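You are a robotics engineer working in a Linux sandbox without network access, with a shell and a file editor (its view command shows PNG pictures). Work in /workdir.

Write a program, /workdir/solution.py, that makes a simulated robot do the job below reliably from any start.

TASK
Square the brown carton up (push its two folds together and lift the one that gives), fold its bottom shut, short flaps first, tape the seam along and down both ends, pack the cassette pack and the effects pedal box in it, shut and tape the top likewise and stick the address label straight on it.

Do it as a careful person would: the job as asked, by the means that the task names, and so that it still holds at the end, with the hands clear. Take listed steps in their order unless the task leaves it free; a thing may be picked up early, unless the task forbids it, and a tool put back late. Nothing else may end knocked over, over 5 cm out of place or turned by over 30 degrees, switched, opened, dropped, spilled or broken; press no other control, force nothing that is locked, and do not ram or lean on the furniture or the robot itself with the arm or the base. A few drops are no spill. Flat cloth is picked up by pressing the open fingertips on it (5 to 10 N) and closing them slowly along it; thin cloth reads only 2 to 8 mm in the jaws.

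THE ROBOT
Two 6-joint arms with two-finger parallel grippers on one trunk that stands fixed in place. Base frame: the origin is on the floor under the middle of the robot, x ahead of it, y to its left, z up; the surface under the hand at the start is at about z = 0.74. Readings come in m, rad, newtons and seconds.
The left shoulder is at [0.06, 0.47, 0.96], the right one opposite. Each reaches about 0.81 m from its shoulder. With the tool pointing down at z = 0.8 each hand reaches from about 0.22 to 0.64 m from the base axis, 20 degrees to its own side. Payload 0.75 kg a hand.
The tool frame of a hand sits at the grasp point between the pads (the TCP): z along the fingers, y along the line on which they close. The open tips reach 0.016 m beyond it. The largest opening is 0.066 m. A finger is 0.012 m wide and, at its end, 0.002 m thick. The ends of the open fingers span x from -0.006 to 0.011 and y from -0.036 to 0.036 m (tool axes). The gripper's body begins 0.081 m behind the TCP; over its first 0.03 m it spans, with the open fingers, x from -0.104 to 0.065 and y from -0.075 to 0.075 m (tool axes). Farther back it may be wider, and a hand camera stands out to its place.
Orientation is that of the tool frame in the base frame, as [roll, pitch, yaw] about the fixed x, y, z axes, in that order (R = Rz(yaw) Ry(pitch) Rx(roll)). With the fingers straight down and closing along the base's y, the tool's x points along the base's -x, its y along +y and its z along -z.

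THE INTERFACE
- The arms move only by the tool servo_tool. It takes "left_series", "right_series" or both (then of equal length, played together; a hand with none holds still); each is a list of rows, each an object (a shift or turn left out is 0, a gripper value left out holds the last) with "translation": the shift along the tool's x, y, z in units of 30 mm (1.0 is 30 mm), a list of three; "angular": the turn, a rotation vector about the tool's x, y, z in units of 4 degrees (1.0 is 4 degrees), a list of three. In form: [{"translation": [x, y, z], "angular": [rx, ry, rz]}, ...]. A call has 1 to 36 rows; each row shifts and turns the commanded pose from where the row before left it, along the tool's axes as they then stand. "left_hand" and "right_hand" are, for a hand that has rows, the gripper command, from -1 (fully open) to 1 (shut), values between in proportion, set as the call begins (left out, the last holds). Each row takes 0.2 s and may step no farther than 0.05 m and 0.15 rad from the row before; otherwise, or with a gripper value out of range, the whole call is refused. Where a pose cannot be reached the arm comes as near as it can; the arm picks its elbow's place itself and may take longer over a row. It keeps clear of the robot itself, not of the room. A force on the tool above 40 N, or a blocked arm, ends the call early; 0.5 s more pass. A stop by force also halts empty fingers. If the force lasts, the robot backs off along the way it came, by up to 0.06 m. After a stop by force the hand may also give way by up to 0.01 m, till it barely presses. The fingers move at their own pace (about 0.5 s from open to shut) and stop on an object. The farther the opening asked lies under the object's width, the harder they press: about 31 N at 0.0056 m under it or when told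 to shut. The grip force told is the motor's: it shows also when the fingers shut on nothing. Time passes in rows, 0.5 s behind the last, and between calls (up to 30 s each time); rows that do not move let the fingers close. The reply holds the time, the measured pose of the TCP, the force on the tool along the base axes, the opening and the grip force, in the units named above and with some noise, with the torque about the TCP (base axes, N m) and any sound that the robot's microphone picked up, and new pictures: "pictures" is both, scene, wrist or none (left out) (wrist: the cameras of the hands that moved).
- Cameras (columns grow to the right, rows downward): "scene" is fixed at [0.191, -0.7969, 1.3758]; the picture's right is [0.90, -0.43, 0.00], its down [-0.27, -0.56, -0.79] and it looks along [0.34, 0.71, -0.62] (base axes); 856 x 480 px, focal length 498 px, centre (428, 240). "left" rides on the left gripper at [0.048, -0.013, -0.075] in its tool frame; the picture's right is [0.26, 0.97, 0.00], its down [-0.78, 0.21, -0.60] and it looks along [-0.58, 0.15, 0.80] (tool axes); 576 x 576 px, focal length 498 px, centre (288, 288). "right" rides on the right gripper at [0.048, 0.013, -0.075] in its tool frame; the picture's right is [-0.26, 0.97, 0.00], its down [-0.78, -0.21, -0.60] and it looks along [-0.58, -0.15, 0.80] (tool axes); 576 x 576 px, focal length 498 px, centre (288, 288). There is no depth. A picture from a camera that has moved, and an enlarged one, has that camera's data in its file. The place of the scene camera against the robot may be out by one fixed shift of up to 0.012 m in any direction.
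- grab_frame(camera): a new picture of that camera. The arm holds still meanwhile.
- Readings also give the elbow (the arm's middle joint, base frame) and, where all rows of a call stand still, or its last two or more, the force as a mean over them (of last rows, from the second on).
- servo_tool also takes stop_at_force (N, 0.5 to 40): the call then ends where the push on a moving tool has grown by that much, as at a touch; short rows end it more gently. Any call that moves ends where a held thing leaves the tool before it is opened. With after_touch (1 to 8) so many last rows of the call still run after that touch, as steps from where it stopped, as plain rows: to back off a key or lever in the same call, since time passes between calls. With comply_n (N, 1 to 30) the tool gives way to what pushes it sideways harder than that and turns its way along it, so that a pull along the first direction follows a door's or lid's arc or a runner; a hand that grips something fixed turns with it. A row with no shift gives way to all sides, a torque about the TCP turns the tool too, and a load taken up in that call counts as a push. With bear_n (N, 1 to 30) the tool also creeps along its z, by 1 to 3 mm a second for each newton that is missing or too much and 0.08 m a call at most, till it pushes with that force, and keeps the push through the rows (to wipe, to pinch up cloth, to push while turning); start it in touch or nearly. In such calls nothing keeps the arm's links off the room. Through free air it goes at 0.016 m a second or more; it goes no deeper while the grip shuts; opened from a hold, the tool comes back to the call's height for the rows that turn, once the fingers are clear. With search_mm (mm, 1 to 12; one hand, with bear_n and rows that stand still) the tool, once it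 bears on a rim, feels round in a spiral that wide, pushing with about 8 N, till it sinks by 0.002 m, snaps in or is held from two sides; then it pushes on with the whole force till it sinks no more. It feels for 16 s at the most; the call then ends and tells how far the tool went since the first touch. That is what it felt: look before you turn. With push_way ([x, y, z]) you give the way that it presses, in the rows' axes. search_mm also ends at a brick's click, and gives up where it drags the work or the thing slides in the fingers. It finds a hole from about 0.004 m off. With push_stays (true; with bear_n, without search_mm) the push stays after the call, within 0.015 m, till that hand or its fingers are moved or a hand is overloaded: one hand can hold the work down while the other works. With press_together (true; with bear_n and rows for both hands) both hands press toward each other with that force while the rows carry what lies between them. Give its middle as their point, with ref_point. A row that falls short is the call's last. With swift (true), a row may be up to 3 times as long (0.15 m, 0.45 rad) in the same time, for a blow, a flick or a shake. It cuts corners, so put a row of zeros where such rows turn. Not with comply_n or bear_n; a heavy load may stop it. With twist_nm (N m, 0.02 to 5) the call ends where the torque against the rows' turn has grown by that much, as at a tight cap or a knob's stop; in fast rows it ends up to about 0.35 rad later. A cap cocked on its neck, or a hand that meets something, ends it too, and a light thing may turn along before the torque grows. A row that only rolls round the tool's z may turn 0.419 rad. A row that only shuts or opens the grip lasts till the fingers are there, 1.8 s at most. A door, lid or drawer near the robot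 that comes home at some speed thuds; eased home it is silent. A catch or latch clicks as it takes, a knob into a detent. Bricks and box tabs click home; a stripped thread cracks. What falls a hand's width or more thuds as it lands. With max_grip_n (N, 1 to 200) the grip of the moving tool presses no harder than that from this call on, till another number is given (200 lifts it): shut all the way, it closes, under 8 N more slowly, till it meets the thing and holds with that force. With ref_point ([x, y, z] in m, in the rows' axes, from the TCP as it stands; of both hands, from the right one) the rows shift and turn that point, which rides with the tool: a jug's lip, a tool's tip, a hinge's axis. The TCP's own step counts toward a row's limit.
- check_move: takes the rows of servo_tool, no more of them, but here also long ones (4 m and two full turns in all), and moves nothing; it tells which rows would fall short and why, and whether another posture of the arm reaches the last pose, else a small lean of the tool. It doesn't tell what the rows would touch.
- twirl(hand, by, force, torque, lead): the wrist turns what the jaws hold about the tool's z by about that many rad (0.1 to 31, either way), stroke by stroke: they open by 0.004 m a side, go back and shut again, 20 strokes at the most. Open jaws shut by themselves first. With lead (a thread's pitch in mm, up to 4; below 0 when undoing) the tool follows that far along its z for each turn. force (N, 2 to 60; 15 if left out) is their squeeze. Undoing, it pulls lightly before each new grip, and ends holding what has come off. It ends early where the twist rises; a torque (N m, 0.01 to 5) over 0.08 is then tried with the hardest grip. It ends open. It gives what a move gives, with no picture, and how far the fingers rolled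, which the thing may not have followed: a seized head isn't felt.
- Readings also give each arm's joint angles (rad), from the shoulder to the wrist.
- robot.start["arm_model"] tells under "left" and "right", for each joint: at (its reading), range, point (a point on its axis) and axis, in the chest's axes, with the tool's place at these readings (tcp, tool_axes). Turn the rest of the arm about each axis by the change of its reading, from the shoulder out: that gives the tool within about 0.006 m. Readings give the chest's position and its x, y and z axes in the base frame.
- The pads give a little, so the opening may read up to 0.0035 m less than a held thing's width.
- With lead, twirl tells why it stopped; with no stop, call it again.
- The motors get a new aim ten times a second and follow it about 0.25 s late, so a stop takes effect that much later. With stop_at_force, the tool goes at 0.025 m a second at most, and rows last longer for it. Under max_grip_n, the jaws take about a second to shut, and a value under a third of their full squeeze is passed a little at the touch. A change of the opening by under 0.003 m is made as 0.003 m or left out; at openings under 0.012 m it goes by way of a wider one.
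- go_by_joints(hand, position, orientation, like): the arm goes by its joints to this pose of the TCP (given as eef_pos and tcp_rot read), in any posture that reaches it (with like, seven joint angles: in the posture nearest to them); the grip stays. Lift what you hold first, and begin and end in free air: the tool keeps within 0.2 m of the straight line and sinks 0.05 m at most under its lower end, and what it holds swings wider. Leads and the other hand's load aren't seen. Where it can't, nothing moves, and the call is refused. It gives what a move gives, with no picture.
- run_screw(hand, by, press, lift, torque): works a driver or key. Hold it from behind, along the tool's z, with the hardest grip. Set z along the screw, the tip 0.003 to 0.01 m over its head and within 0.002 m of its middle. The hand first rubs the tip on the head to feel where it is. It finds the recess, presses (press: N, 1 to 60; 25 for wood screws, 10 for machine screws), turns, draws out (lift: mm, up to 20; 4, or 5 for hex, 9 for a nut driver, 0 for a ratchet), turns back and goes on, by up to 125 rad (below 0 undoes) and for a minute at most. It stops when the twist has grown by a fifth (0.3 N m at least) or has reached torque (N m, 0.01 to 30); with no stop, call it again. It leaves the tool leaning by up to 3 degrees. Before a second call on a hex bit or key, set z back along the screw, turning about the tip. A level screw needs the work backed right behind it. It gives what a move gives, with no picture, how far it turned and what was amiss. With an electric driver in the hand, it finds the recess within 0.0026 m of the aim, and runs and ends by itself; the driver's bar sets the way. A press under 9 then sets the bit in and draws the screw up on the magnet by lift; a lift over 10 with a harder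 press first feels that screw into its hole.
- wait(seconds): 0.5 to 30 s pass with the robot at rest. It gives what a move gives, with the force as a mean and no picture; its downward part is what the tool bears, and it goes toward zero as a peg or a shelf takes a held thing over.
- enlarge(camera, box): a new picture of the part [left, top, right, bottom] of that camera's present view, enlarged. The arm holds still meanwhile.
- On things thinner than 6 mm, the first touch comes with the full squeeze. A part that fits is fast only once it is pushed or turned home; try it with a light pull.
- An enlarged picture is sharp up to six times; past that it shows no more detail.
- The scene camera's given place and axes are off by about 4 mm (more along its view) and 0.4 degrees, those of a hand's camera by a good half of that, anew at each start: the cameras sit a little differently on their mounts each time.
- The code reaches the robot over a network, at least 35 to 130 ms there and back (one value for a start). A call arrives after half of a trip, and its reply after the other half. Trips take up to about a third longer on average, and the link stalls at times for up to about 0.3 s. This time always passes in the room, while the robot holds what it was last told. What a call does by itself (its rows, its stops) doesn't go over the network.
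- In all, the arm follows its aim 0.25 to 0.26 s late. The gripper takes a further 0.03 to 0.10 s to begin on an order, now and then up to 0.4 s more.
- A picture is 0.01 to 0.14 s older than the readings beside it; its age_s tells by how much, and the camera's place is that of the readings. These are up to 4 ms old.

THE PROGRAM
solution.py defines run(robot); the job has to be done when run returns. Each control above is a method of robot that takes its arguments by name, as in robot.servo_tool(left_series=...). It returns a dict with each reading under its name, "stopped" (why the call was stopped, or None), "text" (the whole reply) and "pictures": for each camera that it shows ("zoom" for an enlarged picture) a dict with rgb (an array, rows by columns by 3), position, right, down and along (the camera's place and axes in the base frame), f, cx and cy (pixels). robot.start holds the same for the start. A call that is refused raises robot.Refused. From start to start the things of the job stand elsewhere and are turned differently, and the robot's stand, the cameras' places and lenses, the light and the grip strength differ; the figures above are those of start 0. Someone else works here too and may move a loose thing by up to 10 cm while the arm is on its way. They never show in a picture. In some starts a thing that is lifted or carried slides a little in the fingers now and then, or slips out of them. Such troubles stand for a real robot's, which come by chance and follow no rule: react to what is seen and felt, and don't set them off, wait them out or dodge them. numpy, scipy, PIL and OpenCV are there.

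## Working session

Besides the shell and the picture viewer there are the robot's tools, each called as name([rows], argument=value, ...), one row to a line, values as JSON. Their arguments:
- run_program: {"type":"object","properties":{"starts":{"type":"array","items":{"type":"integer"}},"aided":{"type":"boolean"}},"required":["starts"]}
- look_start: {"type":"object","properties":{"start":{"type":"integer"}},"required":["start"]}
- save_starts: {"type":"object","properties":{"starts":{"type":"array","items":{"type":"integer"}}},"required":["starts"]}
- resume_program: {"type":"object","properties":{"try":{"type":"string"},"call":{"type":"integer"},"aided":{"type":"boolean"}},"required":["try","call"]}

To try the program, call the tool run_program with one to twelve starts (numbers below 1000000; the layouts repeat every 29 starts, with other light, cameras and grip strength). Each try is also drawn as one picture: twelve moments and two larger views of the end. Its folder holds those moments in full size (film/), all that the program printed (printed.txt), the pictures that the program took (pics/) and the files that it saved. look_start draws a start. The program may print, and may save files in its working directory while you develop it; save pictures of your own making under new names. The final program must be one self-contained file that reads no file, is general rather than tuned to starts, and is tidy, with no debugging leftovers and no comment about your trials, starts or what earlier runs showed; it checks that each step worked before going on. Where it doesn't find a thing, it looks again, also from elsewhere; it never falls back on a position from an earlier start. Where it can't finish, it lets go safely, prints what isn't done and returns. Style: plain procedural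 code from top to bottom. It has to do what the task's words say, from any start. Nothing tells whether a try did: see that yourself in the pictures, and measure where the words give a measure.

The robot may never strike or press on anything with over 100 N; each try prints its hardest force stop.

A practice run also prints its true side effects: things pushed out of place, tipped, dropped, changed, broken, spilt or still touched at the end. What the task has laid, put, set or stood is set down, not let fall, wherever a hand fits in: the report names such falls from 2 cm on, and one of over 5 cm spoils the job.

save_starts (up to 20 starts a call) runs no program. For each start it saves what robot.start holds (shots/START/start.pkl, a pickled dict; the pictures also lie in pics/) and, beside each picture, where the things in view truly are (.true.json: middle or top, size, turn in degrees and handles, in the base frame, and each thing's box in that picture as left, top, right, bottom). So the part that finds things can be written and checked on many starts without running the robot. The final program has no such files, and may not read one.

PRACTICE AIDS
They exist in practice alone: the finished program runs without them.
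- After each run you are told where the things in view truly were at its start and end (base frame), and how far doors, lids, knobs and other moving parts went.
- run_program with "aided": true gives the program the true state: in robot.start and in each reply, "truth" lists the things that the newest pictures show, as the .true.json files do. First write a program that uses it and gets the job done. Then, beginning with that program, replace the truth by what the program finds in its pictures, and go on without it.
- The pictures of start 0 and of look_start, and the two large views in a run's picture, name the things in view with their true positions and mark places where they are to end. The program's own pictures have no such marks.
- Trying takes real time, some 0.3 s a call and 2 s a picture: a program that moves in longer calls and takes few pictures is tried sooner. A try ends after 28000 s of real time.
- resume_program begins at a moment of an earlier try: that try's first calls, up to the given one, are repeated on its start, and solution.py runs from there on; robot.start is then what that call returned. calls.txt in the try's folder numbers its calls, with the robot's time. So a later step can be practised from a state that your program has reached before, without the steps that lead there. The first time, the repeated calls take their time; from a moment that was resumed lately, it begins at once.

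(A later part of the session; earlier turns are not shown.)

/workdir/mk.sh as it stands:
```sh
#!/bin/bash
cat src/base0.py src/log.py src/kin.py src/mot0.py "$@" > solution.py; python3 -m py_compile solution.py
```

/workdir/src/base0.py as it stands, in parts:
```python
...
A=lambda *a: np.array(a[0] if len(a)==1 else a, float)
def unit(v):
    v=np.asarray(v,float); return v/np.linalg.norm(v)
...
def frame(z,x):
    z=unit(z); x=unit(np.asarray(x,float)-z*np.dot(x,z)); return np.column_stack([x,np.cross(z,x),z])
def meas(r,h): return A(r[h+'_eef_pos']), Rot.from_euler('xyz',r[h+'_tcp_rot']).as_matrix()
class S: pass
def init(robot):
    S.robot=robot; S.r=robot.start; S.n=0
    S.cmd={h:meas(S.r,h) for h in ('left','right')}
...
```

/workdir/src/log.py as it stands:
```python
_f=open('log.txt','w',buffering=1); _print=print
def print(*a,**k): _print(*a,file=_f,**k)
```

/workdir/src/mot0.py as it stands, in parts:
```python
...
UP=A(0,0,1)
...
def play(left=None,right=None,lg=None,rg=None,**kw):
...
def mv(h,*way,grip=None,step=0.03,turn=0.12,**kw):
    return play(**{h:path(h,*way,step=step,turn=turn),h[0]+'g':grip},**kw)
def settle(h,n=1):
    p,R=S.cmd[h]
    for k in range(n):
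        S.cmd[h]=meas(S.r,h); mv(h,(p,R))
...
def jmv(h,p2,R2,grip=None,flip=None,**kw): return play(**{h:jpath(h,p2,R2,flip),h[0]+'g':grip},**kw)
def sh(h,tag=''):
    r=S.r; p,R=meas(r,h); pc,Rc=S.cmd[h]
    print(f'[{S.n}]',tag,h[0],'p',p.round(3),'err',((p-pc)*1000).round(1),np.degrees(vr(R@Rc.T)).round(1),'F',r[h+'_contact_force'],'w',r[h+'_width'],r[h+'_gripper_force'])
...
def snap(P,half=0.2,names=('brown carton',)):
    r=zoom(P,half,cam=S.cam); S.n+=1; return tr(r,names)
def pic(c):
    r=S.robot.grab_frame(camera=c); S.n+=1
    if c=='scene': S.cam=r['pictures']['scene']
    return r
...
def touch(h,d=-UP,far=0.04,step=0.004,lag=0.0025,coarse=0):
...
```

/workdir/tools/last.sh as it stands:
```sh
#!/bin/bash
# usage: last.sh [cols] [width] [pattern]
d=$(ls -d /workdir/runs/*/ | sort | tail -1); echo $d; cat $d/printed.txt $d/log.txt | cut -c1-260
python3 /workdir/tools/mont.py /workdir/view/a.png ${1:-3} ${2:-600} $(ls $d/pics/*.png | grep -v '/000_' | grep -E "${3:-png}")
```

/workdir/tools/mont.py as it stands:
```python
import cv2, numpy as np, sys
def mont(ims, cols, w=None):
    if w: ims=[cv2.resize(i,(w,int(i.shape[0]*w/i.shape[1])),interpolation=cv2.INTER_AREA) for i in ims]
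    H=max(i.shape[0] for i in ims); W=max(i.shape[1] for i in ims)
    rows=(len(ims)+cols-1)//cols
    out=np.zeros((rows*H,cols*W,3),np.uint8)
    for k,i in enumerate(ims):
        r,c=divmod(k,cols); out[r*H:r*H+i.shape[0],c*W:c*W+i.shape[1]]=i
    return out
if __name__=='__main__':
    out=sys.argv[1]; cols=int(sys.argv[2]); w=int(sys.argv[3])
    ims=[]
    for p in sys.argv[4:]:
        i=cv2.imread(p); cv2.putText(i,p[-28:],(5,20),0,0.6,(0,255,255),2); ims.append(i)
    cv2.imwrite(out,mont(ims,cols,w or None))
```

```bash
cd /workdir; cat > exp/e3.py <<'E'
def run(robot):
    init(robot); pic('scene')
    a=np.radians(-90); u=A(np.cos(a),np.sin(a),0); v=A(-u[1],u[0],0); c=A(0.49,-0.055,0.74)
    t=np.radians(35); d=unit(v+0.35*u); Rl=frame(d*np.cos(t)-UP*np.sin(t),-np.cross(d,UP))
    low=Rl[:,1]*np.sign(-Rl[2,1])*0.034+Rl[:,2]*0.016
    tip=c+u*0.0-v*0.14
    mv('left',S.cmd['left'][0]+UP*0.2); jmv('left',tip-low+UP*0.15,Rl,grip=-1); mv('left',tip-low+UP*0.03); settle('left')
    touch('left',coarse=0.025); sh('left'); z0=(meas(S.r,'left')[0]+low)[2]; print(z0)
    tip[2]=z0+0.0055
    mv('left',tip-low+UP*0.02); mv('left',tip-low); settle('left',2); sh('left')
    mv('left',S.cmd['left'][0]+v*0.024,step=0.005); sh('left'); pic('left'); snap(c+u*0.07)
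    mv('left',S.cmd['left'][0]-UP*0.025,step=0.005); sh('left'); pic('left')
    zr=-u*np.cos(t)-UP*np.sin(t); Rr=S.cmd['right'][1]
    lowr=Rr[:,1]*np.sign(-Rr[2,1])*0.034+Rr[:,2]*0.016
    touch('right',coarse=0.022); mv('right',S.cmd['right'][0]+UP*0.008); sh('right')
    mv('right',S.cmd['right'][0]-u*0.032,step=0.008); sh('right')
    for k in range(5):
        mv('right',S.cmd['right'][0]+UP*0.012-u*0.003,step=0.006); sh('right'); sh('left'); snap(c+u*0.07)
    pic('left')
E
./mk.sh exp/e3.py
```

```text
(no output)
```

resume_program(try="007_start9", call=7, aided=true)

```text
start 9: the program ran to its end; ended at 42 s after 35 calls; force stops 0; side effects: post carton right is still touched; post carton left bottom is still touched; post carton front bottom is still touched; picture: runs/013_start9/film.png
truly, at the start (base frame, m): brown carton middle [0.49, -0.055, 0.742], turned -90.0 degrees; cassette pack middle [0.548, 0.108, 0.775], turned 164.0 degrees; brown carton inside top [0.445, -0.055, 0.818], turned -90.0 degrees; effects pedal box middle [0.387, 0.18, 0.764], turned -94.0 degrees; address label middle [0.62, 0.24, 0.815], turned -90.0 degrees; brown carton back bottom flap middle [0.401, -0.205, 0.751], turned to 0.0 degrees (shut 90.0, open 0.0); brown carton front bottom flap middle [0.401, -0.055, 0.742], turned to 0.0 degrees (shut 90.0, open 0.0); brown carton back wall middle [0.49, -0.205, 0.751], turned to 178.0 degrees (shut 90.0, open 0.0); brown carton left bottom flap middle [0.405, -0.025, 0.748], turned to 0.0 degrees (shut 90.0, open 0.0); brown carton left wall middle [0.49, -0.025, 0.748], turned to 2.0 degrees (shut 90.0, open 0.0); brown carton back top flap middle [0.579, -0.205, 0.751], turned to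 0.0 degrees (shut 90.0, open 0.0); brown carton front top flap middle [0.579, -0.055, 0.742], turned to 0.0 degrees (shut 90.0, open 0.0); brown carton left top flap middle [0.575, -0.025, 0.748], turned to 0.0 degrees (shut 90.0, open 0.0); label feeder middle [0.646, 0.24, 0.777], turned -90.0 degrees; red tape gun middle [0.529, -0.486, 0.769], turned 10.0 degrees
truly, at the end (base frame, m): brown carton middle [0.496, -0.059, 0.743], turned -91.0 degrees; cassette pack middle [0.548, 0.108, 0.775], turned 164.0 degrees; brown carton inside top [0.449, -0.059, 0.819], turned -91.0 degrees; effects pedal box middle [0.387, 0.18, 0.764], turned -94.0 degrees; address label middle [0.62, 0.24, 0.815], turned -90.0 degrees; brown carton front bottom flap middle [0.407, -0.058, 0.742], turned to 1.1 degrees (shut 90.0, open 0.0); brown carton left bottom flap middle [0.41, -0.022, 0.772], turned to 0.2 degrees (shut 90.0, open 0.0); brown carton right wall middle [0.493, -0.235, 0.771], turned to 21.5 degrees (shut 90.0, open 0.0); brown carton back wall middle [0.493, -0.198, 0.802], turned to 158.5 degrees (shut 90.0, open 0.0); brown carton right top flap middle [0.578, -0.235, 0.772], turned to -0.0 degrees (shut 90.0, open 0.0); brown carton right bottom flap middle [0.408, -0.234, 0.769], turned to 0.0 degrees (shut 90.0, open 0.0); brown carton back top flap middle [0.582, -0.199, 0.804], turned to 0.0 degrees (shut 90.0, open 0.0); brown carton back bottom flap middle [0.404, -0.198, 0.8], turned to 0.0 degrees (shut 90.0, open 0.0); brown carton left wall middle [0.495, -0.023, 0.774], turned to 21.5 degrees (shut 90.0, open 0.0); brown carton left top flap middle [0.58, -0.024, 0.776], turned to 0.0 degrees (shut 90.0, open 0.0); brown carton front top flap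 middle [0.584, -0.06, 0.745], turned to 0.0 degrees (shut 90.0, open 0.0)
truly, parts that move: brown carton back bottom flap turns from 90 (shut) to 0 (open) degrees: 0 at the start, 0 to 0 on the way, 0 at the end; brown carton front bottom flap turns from 90 (shut) to 0 (open) degrees: 0 at the start, 0 to 1.1 on the way, 1.1 at the end; brown carton back wall turns from 90 (shut) to 0 (open) degrees: 178 at the start, 158.5 to 178 on the way, 158.5 at the end; brown carton left bottom flap turns from 90 (shut) to 0 (open) degrees: 0 at the start, -0.1 to 0.2 on the way, 0.2 at the end; brown carton left wall turns from 90 (shut) to 0 (open) degrees: 2 at the start, 2 to 21.5 on the way, 21.5 at the end; brown carton back top flap turns from 90 (shut) to 0 (open) degrees: 0 at the start, 0 to 0 on the way, 0 at the end; brown carton front top flap turns from 90 (shut) to 0 (open) degrees: 0 at the start, 0 to 0 on the way, 0 at the end; brown carton left top flap turns from 90 (shut) to 0 (open) degrees: 0 at the start, 0 to 0 on the way, 0 at the end
```

```bash
cd /workdir; tools/last.sh 4 450 'zoom|left'
```

```text
/workdir/runs/013_start9/
[8]  l p [ 0.357 -0.059  0.778] err [ 1.3 -1.5  4.2] [-0.2 -0.5 -0.4] F [-3.5, 9.3, 7.4] w 0.0655 0.2
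0.7411716075125575
[12]  l p [ 0.357 -0.057  0.782] err [ 0.6  0.2 -1.7] [-0.1  0.1  0.3] F [-1.4, 4.4, 1.7] w 0.066 0.2
[13]  l p [ 0.378 -0.057  0.783] err [-1.7  0.5 -0.4] [-0.1  0.1  0.2] F [-2.8, 7.0, 2.8] w 0.066 0.0
   T: brown carton [0.492, -0.055, 0.742] yaw -91.0 tilt 0 | bb=0 bt=0 bw=178 fb=0 lb=-0 lt=0 lw=2 rb=-0 rt=-0 rw=2 
[16]  l p [ 0.383 -0.064  0.781] err [ 2.7 -6.8 21.9] [-1.1 -1.4 -0.5] F [-5.7, 11.4, 17.9] w 0.0644 0.1
[23]  r p [ 0.489 -0.32   0.775] err [1.7 0.1 6.3] [ 0.3 -0.3 -0.1] F [-7.8, -0.5, 6.9] w 0.0655 0.1
[24]  r p [ 0.491 -0.295  0.775] err [ 3.5 -6.6  6.5] [ 0.2 -0.9 -0.3] F [-4.4, -6.8, 6.8] w 0.066 0.1
[25]  r p [ 0.489 -0.29   0.776] err [ 1.3 -4.6 -5.4] [ 0.   0.1 -0.4] F [2.3, -1.0, -2.9] w 0.066 0.0
[25]  l p [ 0.384 -0.065  0.781] err [ 3.6 -7.5 21.9] [-1.3 -1.6 -0.4] F [-4.8, 9.6, 15.8] w 0.0644 0.0
   T: brown carton [0.495, -0.059, 0.742] yaw -91.0 tilt 0 | bb=0 bt=0 bw=176 fb=-0 lb=-0 lt=0 lw=4 rb=-0 rt=-0 rw=4 
[27]  r p [ 0.488 -0.286  0.785] err [ 0.7 -4.  -8.2] [-0.2  0.3 -0.5] F [5.3, -1.9, -5.6] w 0.066 0.1
[27]  l p [ 0.384 -0.065  0.781] err [ 3.7 -7.6 21.9] [-1.3 -1.6 -0.4] F [-5.5, 8.1, 15.1] w 0.0644 0.1
   T: brown carton [0.495, -0.059, 0.742] yaw -91.0 tilt 0 | bb=0 bt=0 bw=172 fb=-0 lb=-0 lt=0 lw=8 rb=-0 rt=-0 rw=8 
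[29]  r p [ 0.489 -0.284  0.796] err [ 1.1 -5.  -9. ] [-0.3  0.2 -0.5] F [5.8, -3.0, -5.2] w 0.066 0.0
[29]  l p [ 0.384 -0.065  0.781] err [ 3.8 -7.6 21.9] [-1.3 -1.6 -0.4] F [-3.8, 8.0, 15.4] w 0.0644 0.0
   T: brown carton [0.495, -0.059, 0.742] yaw -91.0 tilt 0 | bb=0 bt=0 bw=167 fb=-0 lb=-0 lt=0 lw=13 rb=-0 rt=-0 rw=13 
[31]  r p [ 0.489 -0.281  0.808] err [ 1.1 -4.9 -9.4] [-0.3  0.1 -0.5] F [6.1, -3.7, -4.9] w 0.066 0.1
[31]  l p [ 0.384 -0.065  0.781] err [ 3.9 -7.7 21.9] [-1.3 -1.6 -0.4] F [-4.2, 7.7, 15.8] w 0.0644 0.1
   T: brown carton [0.495, -0.059, 0.742] yaw -91.0 tilt 0 | bb=0 bt=0 bw=163 fb=0 lb=-0 lt=0 lw=17 rb=-0 rt=-0 rw=17 
[33]  r p [ 0.488 -0.277  0.819] err [ 0.4 -4.2 -9.9] [-0.3  0.4 -0.4] F [6.1, -1.0, -6.8] w 0.066 0.0
[33]  l p [ 0.384 -0.065  0.78 ] err [ 3.9 -7.6 21.7] [-1.4 -1.6 -0.4] F [-3.3, 6.2, 14.4] w 0.0648 0.0
   T: brown carton [0.496, -0.059, 0.743] yaw -91.0 tilt 1 | bb=0 bt=0 bw=158 fb=1 ft=0 lb=0 lt=0 lw=22 rb=-0 rt=-0 rw=22 
```

View /workdir/view/a.png

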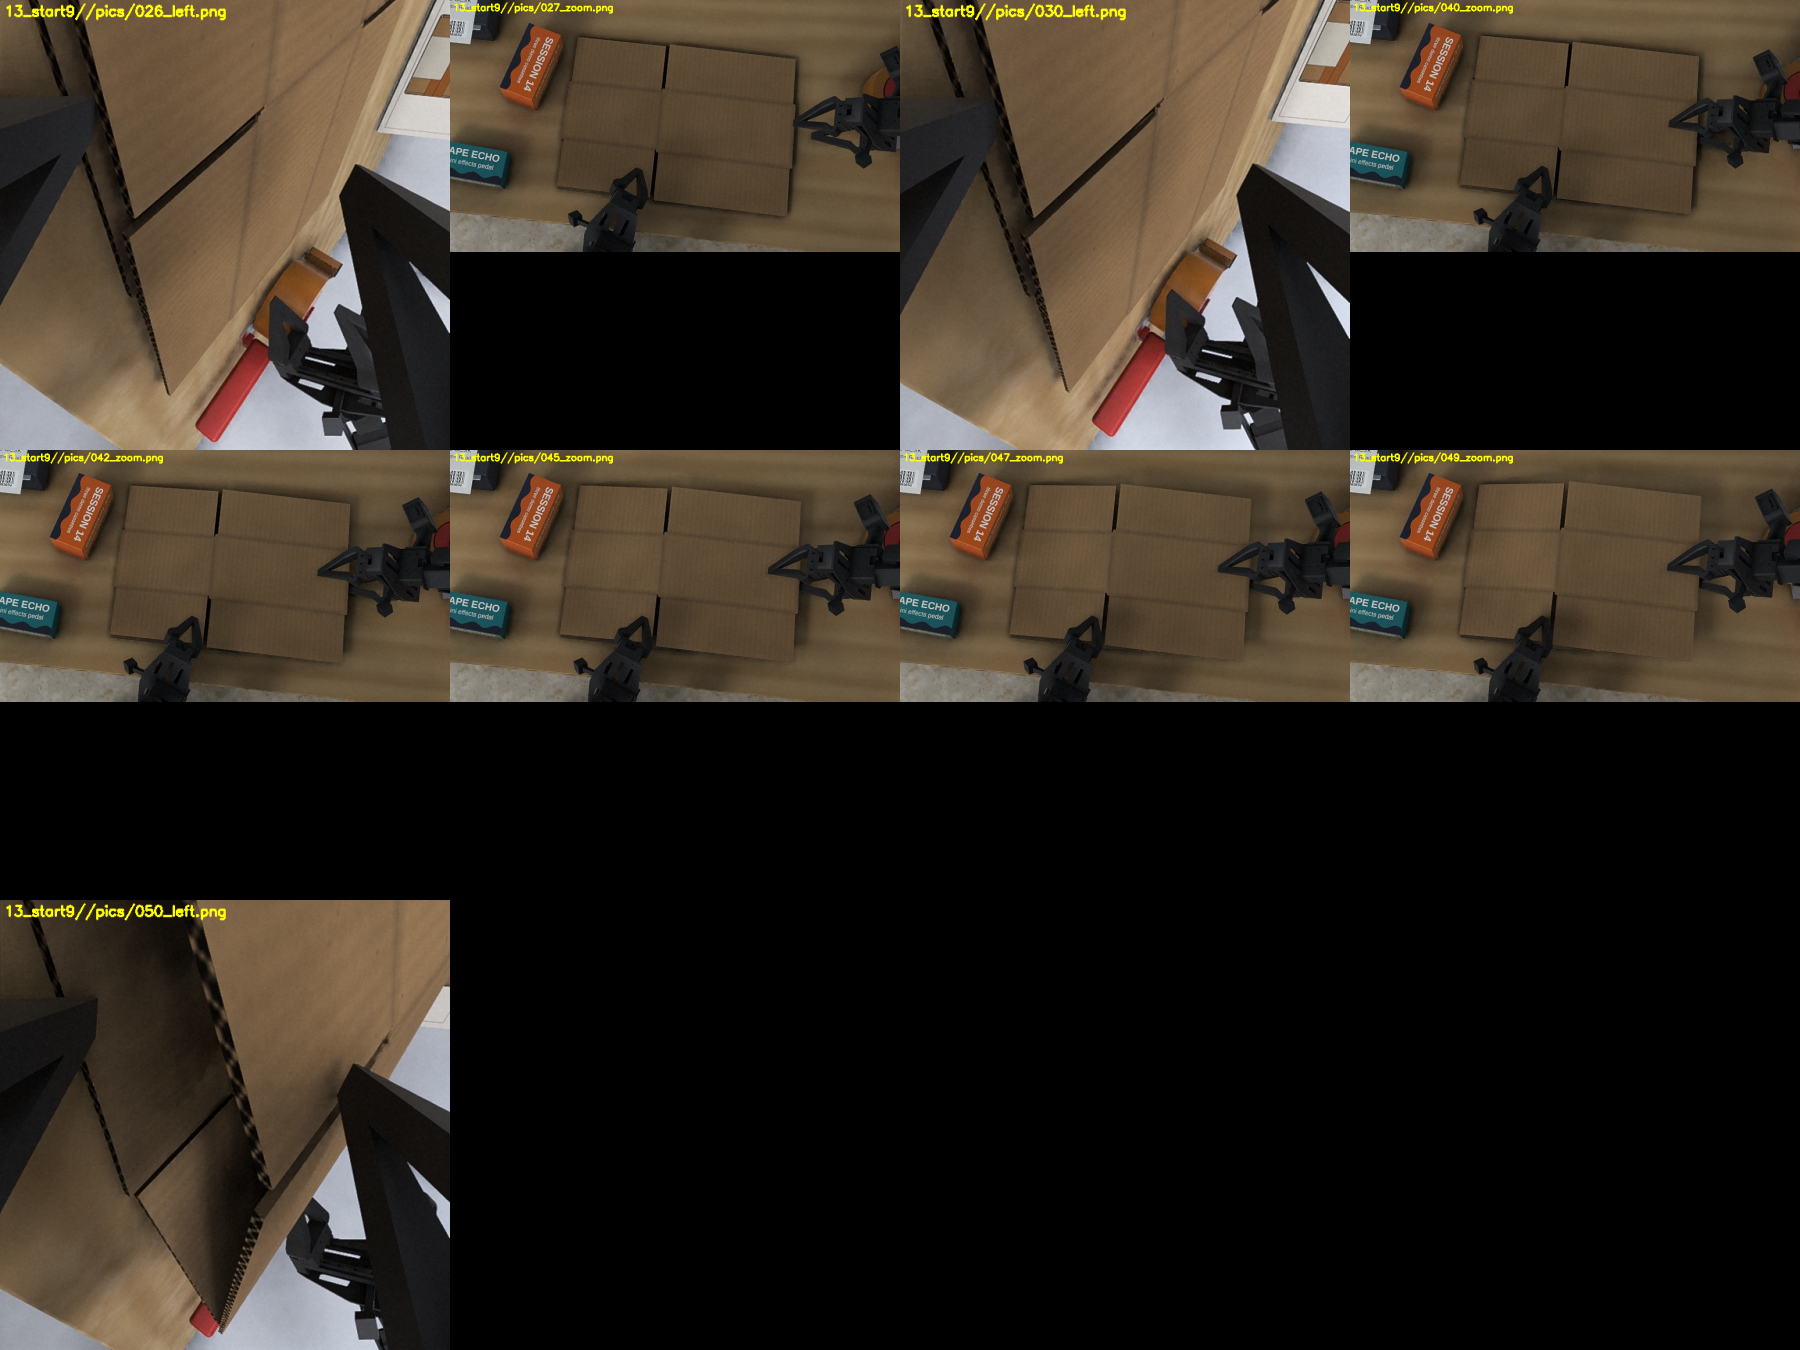

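```bash
cd /workdir; tail -3 runs/013_start9/calls.txt; cat > exp/e3.py <<'E'
def run(robot):
    init(robot); pic('scene')
    a=np.radians(-91); u=A(np.cos(a),np.sin(a),0); v=A(-u[1],u[0],0); c=A(0.496,-0.059,0.74)
    mv('left',S.cmd['left'][0]+UP*0.022); mv('left',S.cmd['left'][0]-v*0.05+UP*0.02); snap(c+u*0.07)
    Rl=frame(u*0.7+v*0.1-UP*0.7,-v); pl=c-u*0.117-v*0.0-Rl[:,2]*0.016
    mv('left',S.cmd['left'][0]+UP*0.12); jmv('left',pl+UP*0.12,Rl,grip=1); mv('left',pl+UP*0.03); settle('left'); touch('left',coarse=0.025); sh('left'); snap(c+u*0.07)
    Rr=S.cmd['right'][1]; low=Rr[:,1]*np.sign(-Rr[2,1])*0.034+Rr[:,2]*0.016
    c=c-u*0.01
    for a0,a1 in ((25,40),(40,65),(65,90),(90,115)):
        P=[]
        for a in np.radians(np.arange(a0+5,a1+1,5)):
            P.append((c+u*0.105+UP*0.004+0.135*(u*np.cos(a)+UP*np.sin(a))-low,Rr))
        play(right=P); sh('right'); sh('left'); snap(c+u*0.07)
    P=[]
    for a in np.radians(np.arange(110,59,-5)):
        P.append((c+u*0.105+0.135*(u*np.cos(a)+UP*np.sin(a))-low,Rr))
    play(right=P); sh('right'); sh('left'); snap(c+u*0.07)
    mv('right',S.cmd['right'][0]+u*0.1); snap(c+u*0.07)
    robot.wait(seconds=20); snap(c+u*0.07)
E
./mk.sh exp/e3.py
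```

```text
40 41.6 s servo_tool
41 41.7 s enlarge
42 41.8 s grab_frame
```

resume_program(try="013_start9", call=40, aided=true)

```text
start 9: the program ran to its end; ended at 84 s after 25 calls; force stops 0; side effects: post carton left bottom is still touched; picture: runs/014_start9/film.png
truly, at the start (base frame, m): brown carton middle [0.49, -0.055, 0.742], turned -90.0 degrees; cassette pack middle [0.548, 0.108, 0.775], turned 164.0 degrees; brown carton inside top [0.445, -0.055, 0.818], turned -90.0 degrees; effects pedal box middle [0.387, 0.18, 0.764], turned -94.0 degrees; address label middle [0.62, 0.24, 0.815], turned -90.0 degrees; brown carton back bottom flap middle [0.401, -0.205, 0.751], turned to 0.0 degrees (shut 90.0, open 0.0); brown carton front bottom flap middle [0.401, -0.055, 0.742], turned to 0.0 degrees (shut 90.0, open 0.0); brown carton back wall middle [0.49, -0.205, 0.751], turned to 178.0 degrees (shut 90.0, open 0.0); brown carton left bottom flap middle [0.405, -0.025, 0.748], turned to 0.0 degrees (shut 90.0, open 0.0); brown carton left wall middle [0.49, -0.025, 0.748], turned to 2.0 degrees (shut 90.0, open 0.0); brown carton back top flap middle [0.579, -0.205, 0.751], turned to 0.0 degrees (shut 90.0, open 0.0); brown carton front top flap middle [0.579, -0.055, 0.742], turned to 0.0 degrees (shut 90.0, open 0.0); brown carton left top flap middle [0.575, -0.025, 0.748], turned to 0.0 degrees (shut 90.0, open 0.0); label feeder middle [0.646, 0.24, 0.777], turned -90.0 degrees; red tape gun middle [0.529, -0.486, 0.769], turned 10.0 degrees
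truly, at the end (base frame, m): brown carton middle [0.567, 0.062, 0.857], turned -69.0 degrees; cassette pack middle [0.582, 0.128, 0.775], turned 154.0 degrees; brown carton inside top [0.485, 0.03, 0.847], turned -69.0 degrees; effects pedal box middle [0.387, 0.18, 0.764], turned -94.0 degrees; address label middle [0.62, 0.24, 0.815], turned -90.0 degrees; brown carton left bottom flap middle [0.518, 0.075, 0.782], turned to 1.3 degrees (shut 90.0, open 0.0); brown carton front bottom flap middle [0.534, 0.049, 0.775], turned to -1.0 degrees (shut 90.0, open 0.0); brown carton left wall middle [0.55, 0.088, 0.86], turned to 2.7 degrees (shut 90.0, open 0.0); brown carton back bottom flap middle [0.578, -0.094, 0.78], turned to -1.1 degrees (shut 90.0, open 0.0); brown carton left top flap middle [0.581, 0.1, 0.938], turned to -1.2 degrees (shut 90.0, open 0.0); brown carton right bottom flap middle [0.597, -0.12, 0.781], turned to 1.3 degrees (shut 90.0, open 0.0); brown carton front top flap middle [0.6, 0.075, 0.938], turned to 1.2 degrees (shut 90.0, open 0.0); brown carton back wall middle [0.613, -0.081, 0.861], turned to 177.3 degrees (shut 90.0, open 0.0); red tape gun middle [0.529, -0.486, 0.769], turned 10.0 degrees; label feeder middle [0.646, 0.24, 0.777], turned -90.0 degrees; brown carton right wall middle [0.63, -0.107, 0.858], turned to 2.7 degrees (shut 90.0, open 0.0)
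truly, parts that move: brown carton back bottom flap turns from 90 (shut) to 0 (open) degrees: 0 at the start, -1.2 to 0 on the way, -1.1 at the end; brown carton front bottom flap turns from 90 (shut) to 0 (open) degrees: 0 at the start, -1.4 to 1.1 on the way, -1 at the end; brown carton back wall turns from 90 (shut) to 0 (open) degrees: 178 at the start, 158.5 to 178 on the way, 177.3 at the end; brown carton left bottom flap turns from 90 (shut) to 0 (open) degrees: 0 at the start, -0.9 to 1.7 on the way, 1.3 at the end; brown carton left wall turns from 90 (shut) to 0 (open) degrees: 2 at the start, 2 to 21.5 on the way, 2.7 at the end; brown carton back top flap turns from 90 (shut) to 0 (open) degrees: 0 at the start, -0.9 to 0 on the way, -0.9 at the end; brown carton front top flap turns from 90 (shut) to 0 (open) degrees: 0 at the start, 0 to 1.3 on the way, 1.2 at the end; brown carton left top flap turns from 90 (shut) to 0 (open) degrees: 0 at the start, -1.2 to 0 on the way, -1.2 at the end
```

```bash
cd /workdir; tools/last.sh 3 500 'zoom|left'
```

```text
/workdir/runs/014_start9/
   T: brown carton [0.446, -0.041, 0.744] yaw -89.0 tilt 0 | bb=0 bt=0 bw=163 fb=-1 ft=0 lb=0 lt=0 lw=17 rt=-0 rw=17 
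STOPPED stopped in row 7 (left hand): the held thing left the tool; the commanded pose is now the 
[10]  l p [0.499 0.067 0.756] err [ 2.1 -2.4  4.1] [-0.3  0.  -0. ] F [-8.2, 7.2, 8.5] w 0.0 26.2
   T: brown carton [0.566, 0.062, 0.857] yaw -69.0 tilt 66 | bb=-1 bt=-1 bw=178 fb=-1 ft=1 lb=1 lt=-1 lw=2 rw=2 
[12]  r p [ 0.489 -0.247  0.856] err [ -4.8   0.4 -11.4] [-0.5  2.   0.1] F [0.0, -0.8, -2.8] w 0.066 0.2
[12]  l p [0.499 0.067 0.756] err [ 2.4 -2.6  4.1] [-0.3  0.  -0. ] F [-8.8, 6.6, 8.1] w 0.0 26.2
   T: brown carton [0.566, 0.062, 0.857] yaw -69.0 tilt 66 | bb=-1 bt=-1 bw=178 fb=-1 ft=1 lb=1 lt=-1 lw=2 rt=0 rw=2 
[14]  r p [ 0.488 -0.201  0.889] err [ -6.5   0.1 -13.2] [-0.6  1.9  0.4] F [-0.7, -0.4, -2.6] w 0.066 0.0
[14]  l p [0.499 0.066 0.756] err [ 2.6 -2.8  4.1] [-0.3 -0.  -0. ] F [-7.2, 5.8, 7.2] w 0.0 26.0
   T: brown carton [0.566, 0.062, 0.857] yaw -69.0 tilt 66 | bb=-1 bt=-1 bw=178 fb=-1 ft=1 lb=1 lt=-1 lw=2 rt=0 rw=2 
[16]  r p [ 0.491 -0.145  0.918] err [-4.3 -1.1  2.6] [-0.3  0.3  0.3] F [-4.6, -1.7, -1.1] w 0.066 0.1
[16]  l p [0.5   0.066 0.756] err [ 2.9 -2.8  4. ] [-0.3 -0.  -0. ] F [-7.3, 6.3, 7.5] w 0.0 25.8
   T: brown carton [0.566, 0.062, 0.857] yaw -69.0 tilt 66 | bb=-1 bt=-1 bw=178 fb=-1 ft=1 lb=1 lt=-1 lw=2 rt=0 rw=2 
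[18]  r p [ 0.492 -0.087  0.909] err [-4.7  0.2  6.2] [-0.3 -0.2  0.4] F [-6.5, -4.1, 1.4] w 0.066 0.1
[18]  l p [0.5   0.066 0.756] err [ 3.1 -3.   4. ] [-0.3 -0.1  0. ] F [-6.2, 5.2, 7.9] w 0.0 25.7
   T: brown carton [0.567, 0.062, 0.857] yaw -69.0 tilt 66 | bb=-1 bt=-1 bw=178 fb=-1 ft=1 lb=1 lt=-1 lw=2 rt=0 rw=2 
[20]  r p [ 0.492 -0.209  0.885] err [-2.1  2.2 -8.2] [-0.7  0.9  0.2] F [6.1, 1.1, -1.1] w 0.066 0.1
[20]  l p [0.5   0.066 0.756] err [ 3.3 -3.2  4. ] [-0.4 -0.1  0. ] F [-6.8, 5.6, 8.0] w 0.0 25.9
   T: brown carton [0.567, 0.062, 0.857] yaw -69.0 tilt 66 | bb=-1 bt=-1 bw=178 fb=-1 ft=1 lb=1 lt=-1 lw=2 rt=0 rw=2 
   T: brown carton [0.567, 0.062, 0.857] yaw -68.0 tilt 66 | bb=-1 bt=-1 bw=178 fb=-1 ft=1 lb=1 lt=-1 lw=2 rw=2 
   T: brown carton [0.567, 0.062, 0.857] yaw -69.0 tilt 66 | bb=-1 bt=-1 bw=177 fb=-1 ft=1 lb=1 lt=-1 lw=3 rw=3 
```

View /workdir/view/a.png

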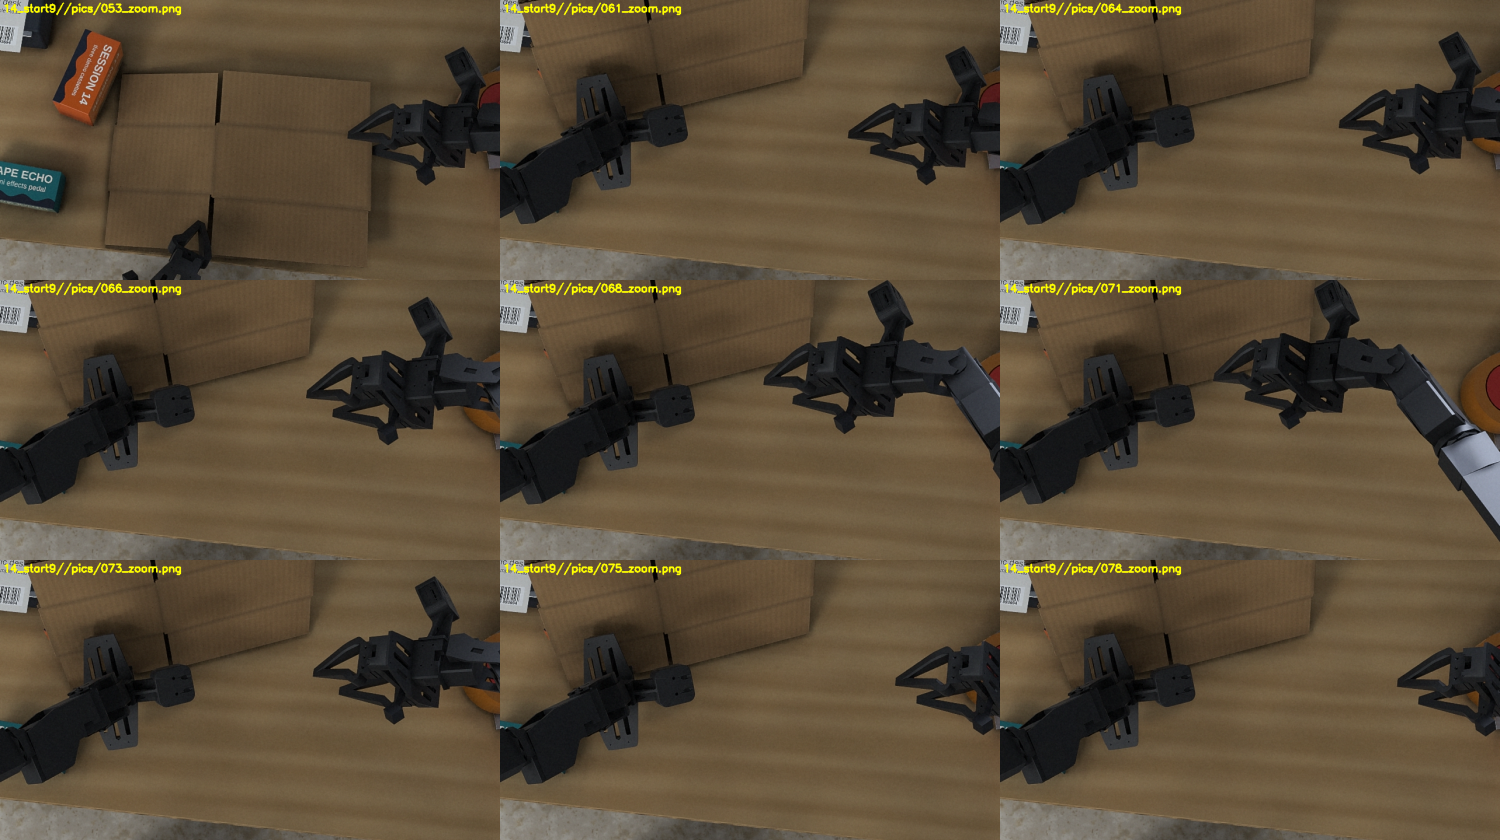

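```bash
cd /workdir; python3 - <<'E'
s=open('exp/e3.py').read()
s=s.replace("mv('left',S.cmd['left'][0]+UP*0.022); mv('left',S.cmd['left'][0]-v*0.05+UP*0.02); snap(c+u*0.07)",
"snap(c+u*0.07); mv('left',S.cmd['left'][0]+UP*0.005); snap(c+u*0.07); mv('left',S.cmd['left'][0]-v*0.03+UP*0.005,step=0.005); snap(c+u*0.07); mv('left',S.cmd['left'][0]-v*0.05+UP*0.02); snap(c+u*0.07)")
open('exp/e3.py','w').write(s)
E
./mk.sh exp/e3.py; sed -n 34,40p runs/013_start9/calls.txt
```

```text
34 37.7 s servo_tool
35 37.8 s enlarge
36 39.0 s servo_tool
37 39.1 s enlarge
38 40.3 s servo_tool
39 40.4 s enlarge
40 41.6 s servo_tool
```

resume_program(try="013_start9", call=38, aided=true)

```text
start 9: the program ran to its end; ended at 87 s after 29 calls; force stops 1, the hardest at 52 N; side effects: post tapes is still touched; picture: runs/015_start9/film.png
truly, at the start (base frame, m): brown carton middle [0.49, -0.055, 0.742], turned -90.0 degrees; cassette pack middle [0.548, 0.108, 0.775], turned 164.0 degrees; brown carton inside top [0.445, -0.055, 0.818], turned -90.0 degrees; effects pedal box middle [0.387, 0.18, 0.764], turned -94.0 degrees; address label middle [0.62, 0.24, 0.815], turned -90.0 degrees; brown carton back bottom flap middle [0.401, -0.205, 0.751], turned to 0.0 degrees (shut 90.0, open 0.0); brown carton front bottom flap middle [0.401, -0.055, 0.742], turned to 0.0 degrees (shut 90.0, open 0.0); brown carton back wall middle [0.49, -0.205, 0.751], turned to 178.0 degrees (shut 90.0, open 0.0); brown carton left bottom flap middle [0.405, -0.025, 0.748], turned to 0.0 degrees (shut 90.0, open 0.0); brown carton left wall middle [0.49, -0.025, 0.748], turned to 2.0 degrees (shut 90.0, open 0.0); brown carton back top flap middle [0.579,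 -0.205, 0.751], turned to 0.0 degrees (shut 90.0, open 0.0); brown carton front top flap middle [0.579, -0.055, 0.742], turned to 0.0 degrees (shut 90.0, open 0.0); brown carton left top flap middle [0.575, -0.025, 0.748], turned to 0.0 degrees (shut 90.0, open 0.0); label feeder middle [0.646, 0.24, 0.777], turned -90.0 degrees; red tape gun middle [0.529, -0.486, 0.769], turned 10.0 degrees
truly, at the end (base frame, m): brown carton middle [0.461, -0.011, 0.742], turned -95.0 degrees; cassette pack middle [0.557, 0.122, 0.775], turned 175.0 degrees; brown carton inside top [0.417, -0.007, 0.818], turned -95.0 degrees; effects pedal box middle [0.387, 0.18, 0.764], turned -94.0 degrees; address label middle [0.62, 0.24, 0.815], turned -90.0 degrees; brown carton left wall middle [0.464, 0.019, 0.749], turned to 2.9 degrees (shut 90.0, open 0.0); brown carton left top flap middle [0.548, 0.012, 0.75], turned to -0.2 degrees (shut 90.0, open 0.0); brown carton front top flap middle [0.55, -0.018, 0.742], turned to 0.0 degrees (shut 90.0, open 0.0); brown carton left bottom flap middle [0.379, 0.026, 0.75], turned to -0.4 degrees (shut 90.0, open 0.0); brown carton front bottom flap middle [0.373, -0.004, 0.742], turned to 0.8 degrees (shut 90.0, open 0.0); brown carton right top flap middle [0.531, -0.197, 0.746], turned to 0.1 degrees (shut 90.0, open 0.0); brown carton right wall middle [0.447, -0.191, 0.746], turned to 2.9 degrees (shut 90.0, open 0.0); brown carton back top flap middle [0.538, -0.168, 0.753], turned to 0.2 degrees (shut 90.0, open 0.0); brown carton back wall middle [0.449, -0.16, 0.753], turned to 177.1 degrees (shut 90.0, open 0.0); red tape gun middle [0.529, -0.486, 0.769], turned 10.0 degrees; label feeder middle [0.646, 0.24, 0.777], turned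 -90.0 degrees
truly, parts that move: brown carton back bottom flap turns from 90 (shut) to 0 (open) degrees: 0 at the start, 0 to 0 on the way, 0 at the end; brown carton front bottom flap turns from 90 (shut) to 0 (open) degrees: 0 at the start, -0.1 to 0.8 on the way, 0.8 at the end; brown carton back wall turns from 90 (shut) to 0 (open) degrees: 178 at the start, 162.7 to 178 on the way, 177.1 at the end; brown carton left bottom flap turns from 90 (shut) to 0 (open) degrees: 0 at the start, -0.4 to 0 on the way, -0.4 at the end; brown carton left wall turns from 90 (shut) to 0 (open) degrees: 2 at the start, 2 to 17.3 on the way, 2.9 at the end; brown carton back top flap turns from 90 (shut) to 0 (open) degrees: 0 at the start, 0 to 0.2 on the way, 0.2 at the end; brown carton front top flap turns from 90 (shut) to 0 (open) degrees: 0 at the start, -0.8 to 0 on the way, 0 at the end; brown carton left top flap turns from 90 (shut) to 0 (open) degrees: 0 at the start, -0.2 to 1.1 on the way, -0.2 at the end
```

```bash
cd /workdir; tools/last.sh 4 400 'zoom|left'
```

```text
/workdir/runs/015_start9/
   T: brown carton [0.495, -0.059, 0.742] yaw -91.0 tilt 0 | bb=0 bt=0 bw=163 fb=0 lb=-0 lt=0 lw=17 rb=-0 rt=-0 rw=17 
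   T: brown carton [0.495, -0.059, 0.742] yaw -91.0 tilt 0 | bb=0 bt=0 bw=163 fb=0 lb=-0 lt=0 lw=17 rb=-0 rt=-0 rw=17 
   T: brown carton [0.478, -0.049, 0.746] yaw -88.0 tilt 2 | bb=0 bt=0 bw=165 fb=0 ft=0 lb=-0 lt=0 lw=15 rt=-0 rw=15 
   T: brown carton [0.462, -0.041, 0.747] yaw -86.0 tilt 3 | bb=0 bt=0 bw=172 fb=-0 ft=-0 lb=-0 lt=0 lw=8 rt=-0 rw=8 
STOPPED stopped in row 1 (left hand): the force on the tool passed its limit at 52 N (the readings
[14]  l p [0.503 0.054 0.808] err [ 5.1 -1.9 30.6] [-2.4 -1.4  0.1] F [-11.2, 7.7, 19.8] w 0.0 0.1
   T: brown carton [0.462, -0.04, 0.747] yaw -86.0 tilt 3 | bb=0 bt=0 bw=172 fb=-0 ft=-0 lb=-0 lt=0 lw=8 rt=-0 rw=8 
[16]  r p [ 0.488 -0.248  0.854] err [ -5.7  -0.8 -13.1] [-0.3  1.9  0.2] F [-0.5, -1.6, -3.9] w 0.066 0.1
[16]  l p [0.504 0.054 0.808] err [ 6.3 -1.6 29.9] [-2.4 -1.5  0.2] F [-10.2, 6.7, 17.7] w 0.0 0.1
   T: brown carton [0.458, -0.033, 0.763] yaw -88.0 tilt 12 | bb=0 bt=0 bw=172 fb=-0 ft=-0 lb=-0 lt=0 lw=8 rt=-0 rw=8 
[18]  r p [ 0.487 -0.2    0.888] err [ -7.3   0.9 -14.1] [-0.5  2.2  0.7] F [0.0, -0.6, -3.9] w 0.066 0.0
[18]  l p [0.504 0.054 0.808] err [ 6.6 -1.9 30. ] [-2.5 -1.6  0.3] F [-9.6, 6.1, 18.2] w 0.0 0.0
   T: brown carton [0.454, -0.024, 0.779] yaw -91.0 tilt 21 | bb=0 bt=0 bw=172 fb=-0 ft=-0 lb=-0 lt=0 lw=8 rb=-0 rt=-0 rw=8 
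[20]  r p [ 0.489 -0.145  0.916] err [-5.7 -0.6  0.9] [-0.2  0.6  0.7] F [-4.0, -2.9, -0.7] w 0.066 0.1
[20]  l p [0.504 0.054 0.808] err [ 6.8 -2.  30.1] [-2.5 -1.6  0.3] F [-9.5, 5.8, 19.1] w 0.0 0.1
   T: brown carton [0.45, -0.012, 0.795] yaw -93.0 tilt 31 | bb=0 bt=0 bw=173 fb=-0 ft=-0 lb=-0 lt=0 lw=7 rb=-0 rt=-0 rw=7 
[22]  r p [ 0.513 -0.113  0.925] err [ 16.8 -25.6  22.7] [ 0.1 -2.1 -1.9] F [-8.9, -27.3, 17.0] w 0.066 0.0
[22]  l p [0.514 0.063 0.807] err [16.2  7.4 29.2] [-2.2 -2.   1.4] F [-6.4, 12.2, 20.9] w 0.0 0.1
   T: brown carton [0.465, 0.014, 0.8] yaw -92.0 tilt 34 | bb=0 bt=0 bw=175 fb=-0 ft=-1 lb=-0 lt=1 lw=5 rb=-0 rt=-0 rw=5 
[24]  r p [ 0.49  -0.208  0.883] err [ -3.7   3.7 -10. ] [-0.5  1.3  0.6] F [5.5, 2.0, -2.9] w 0.066 0.0
[24]  l p [0.514 0.063 0.807] err [16.2  6.9 29.2] [-2.2 -2.1  1.3] F [-3.0, 7.5, 16.4] w 0.0 0.2
   T: brown carton [0.461, -0.003, 0.773] yaw -95.0 tilt 18 | bb=0 bt=0 bw=173 fb=-0 ft=-1 lb=-0 lt=1 lw=7 rb=-0 rt=-0 rw=7 
   T: brown carton [0.461, -0.011, 0.742] yaw -95.0 tilt 0 | bt=0 bw=177 fb=1 ft=0 lb=-0 lt=-0 lw=3 rt=0 rw=3 
   T: brown carton [0.461, -0.011, 0.742] yaw -95.0 tilt 0 | bt=0 bw=177 fb=1 ft=0 lb=-0 lt=-0 lw=3 rt=0 rw=3 
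```

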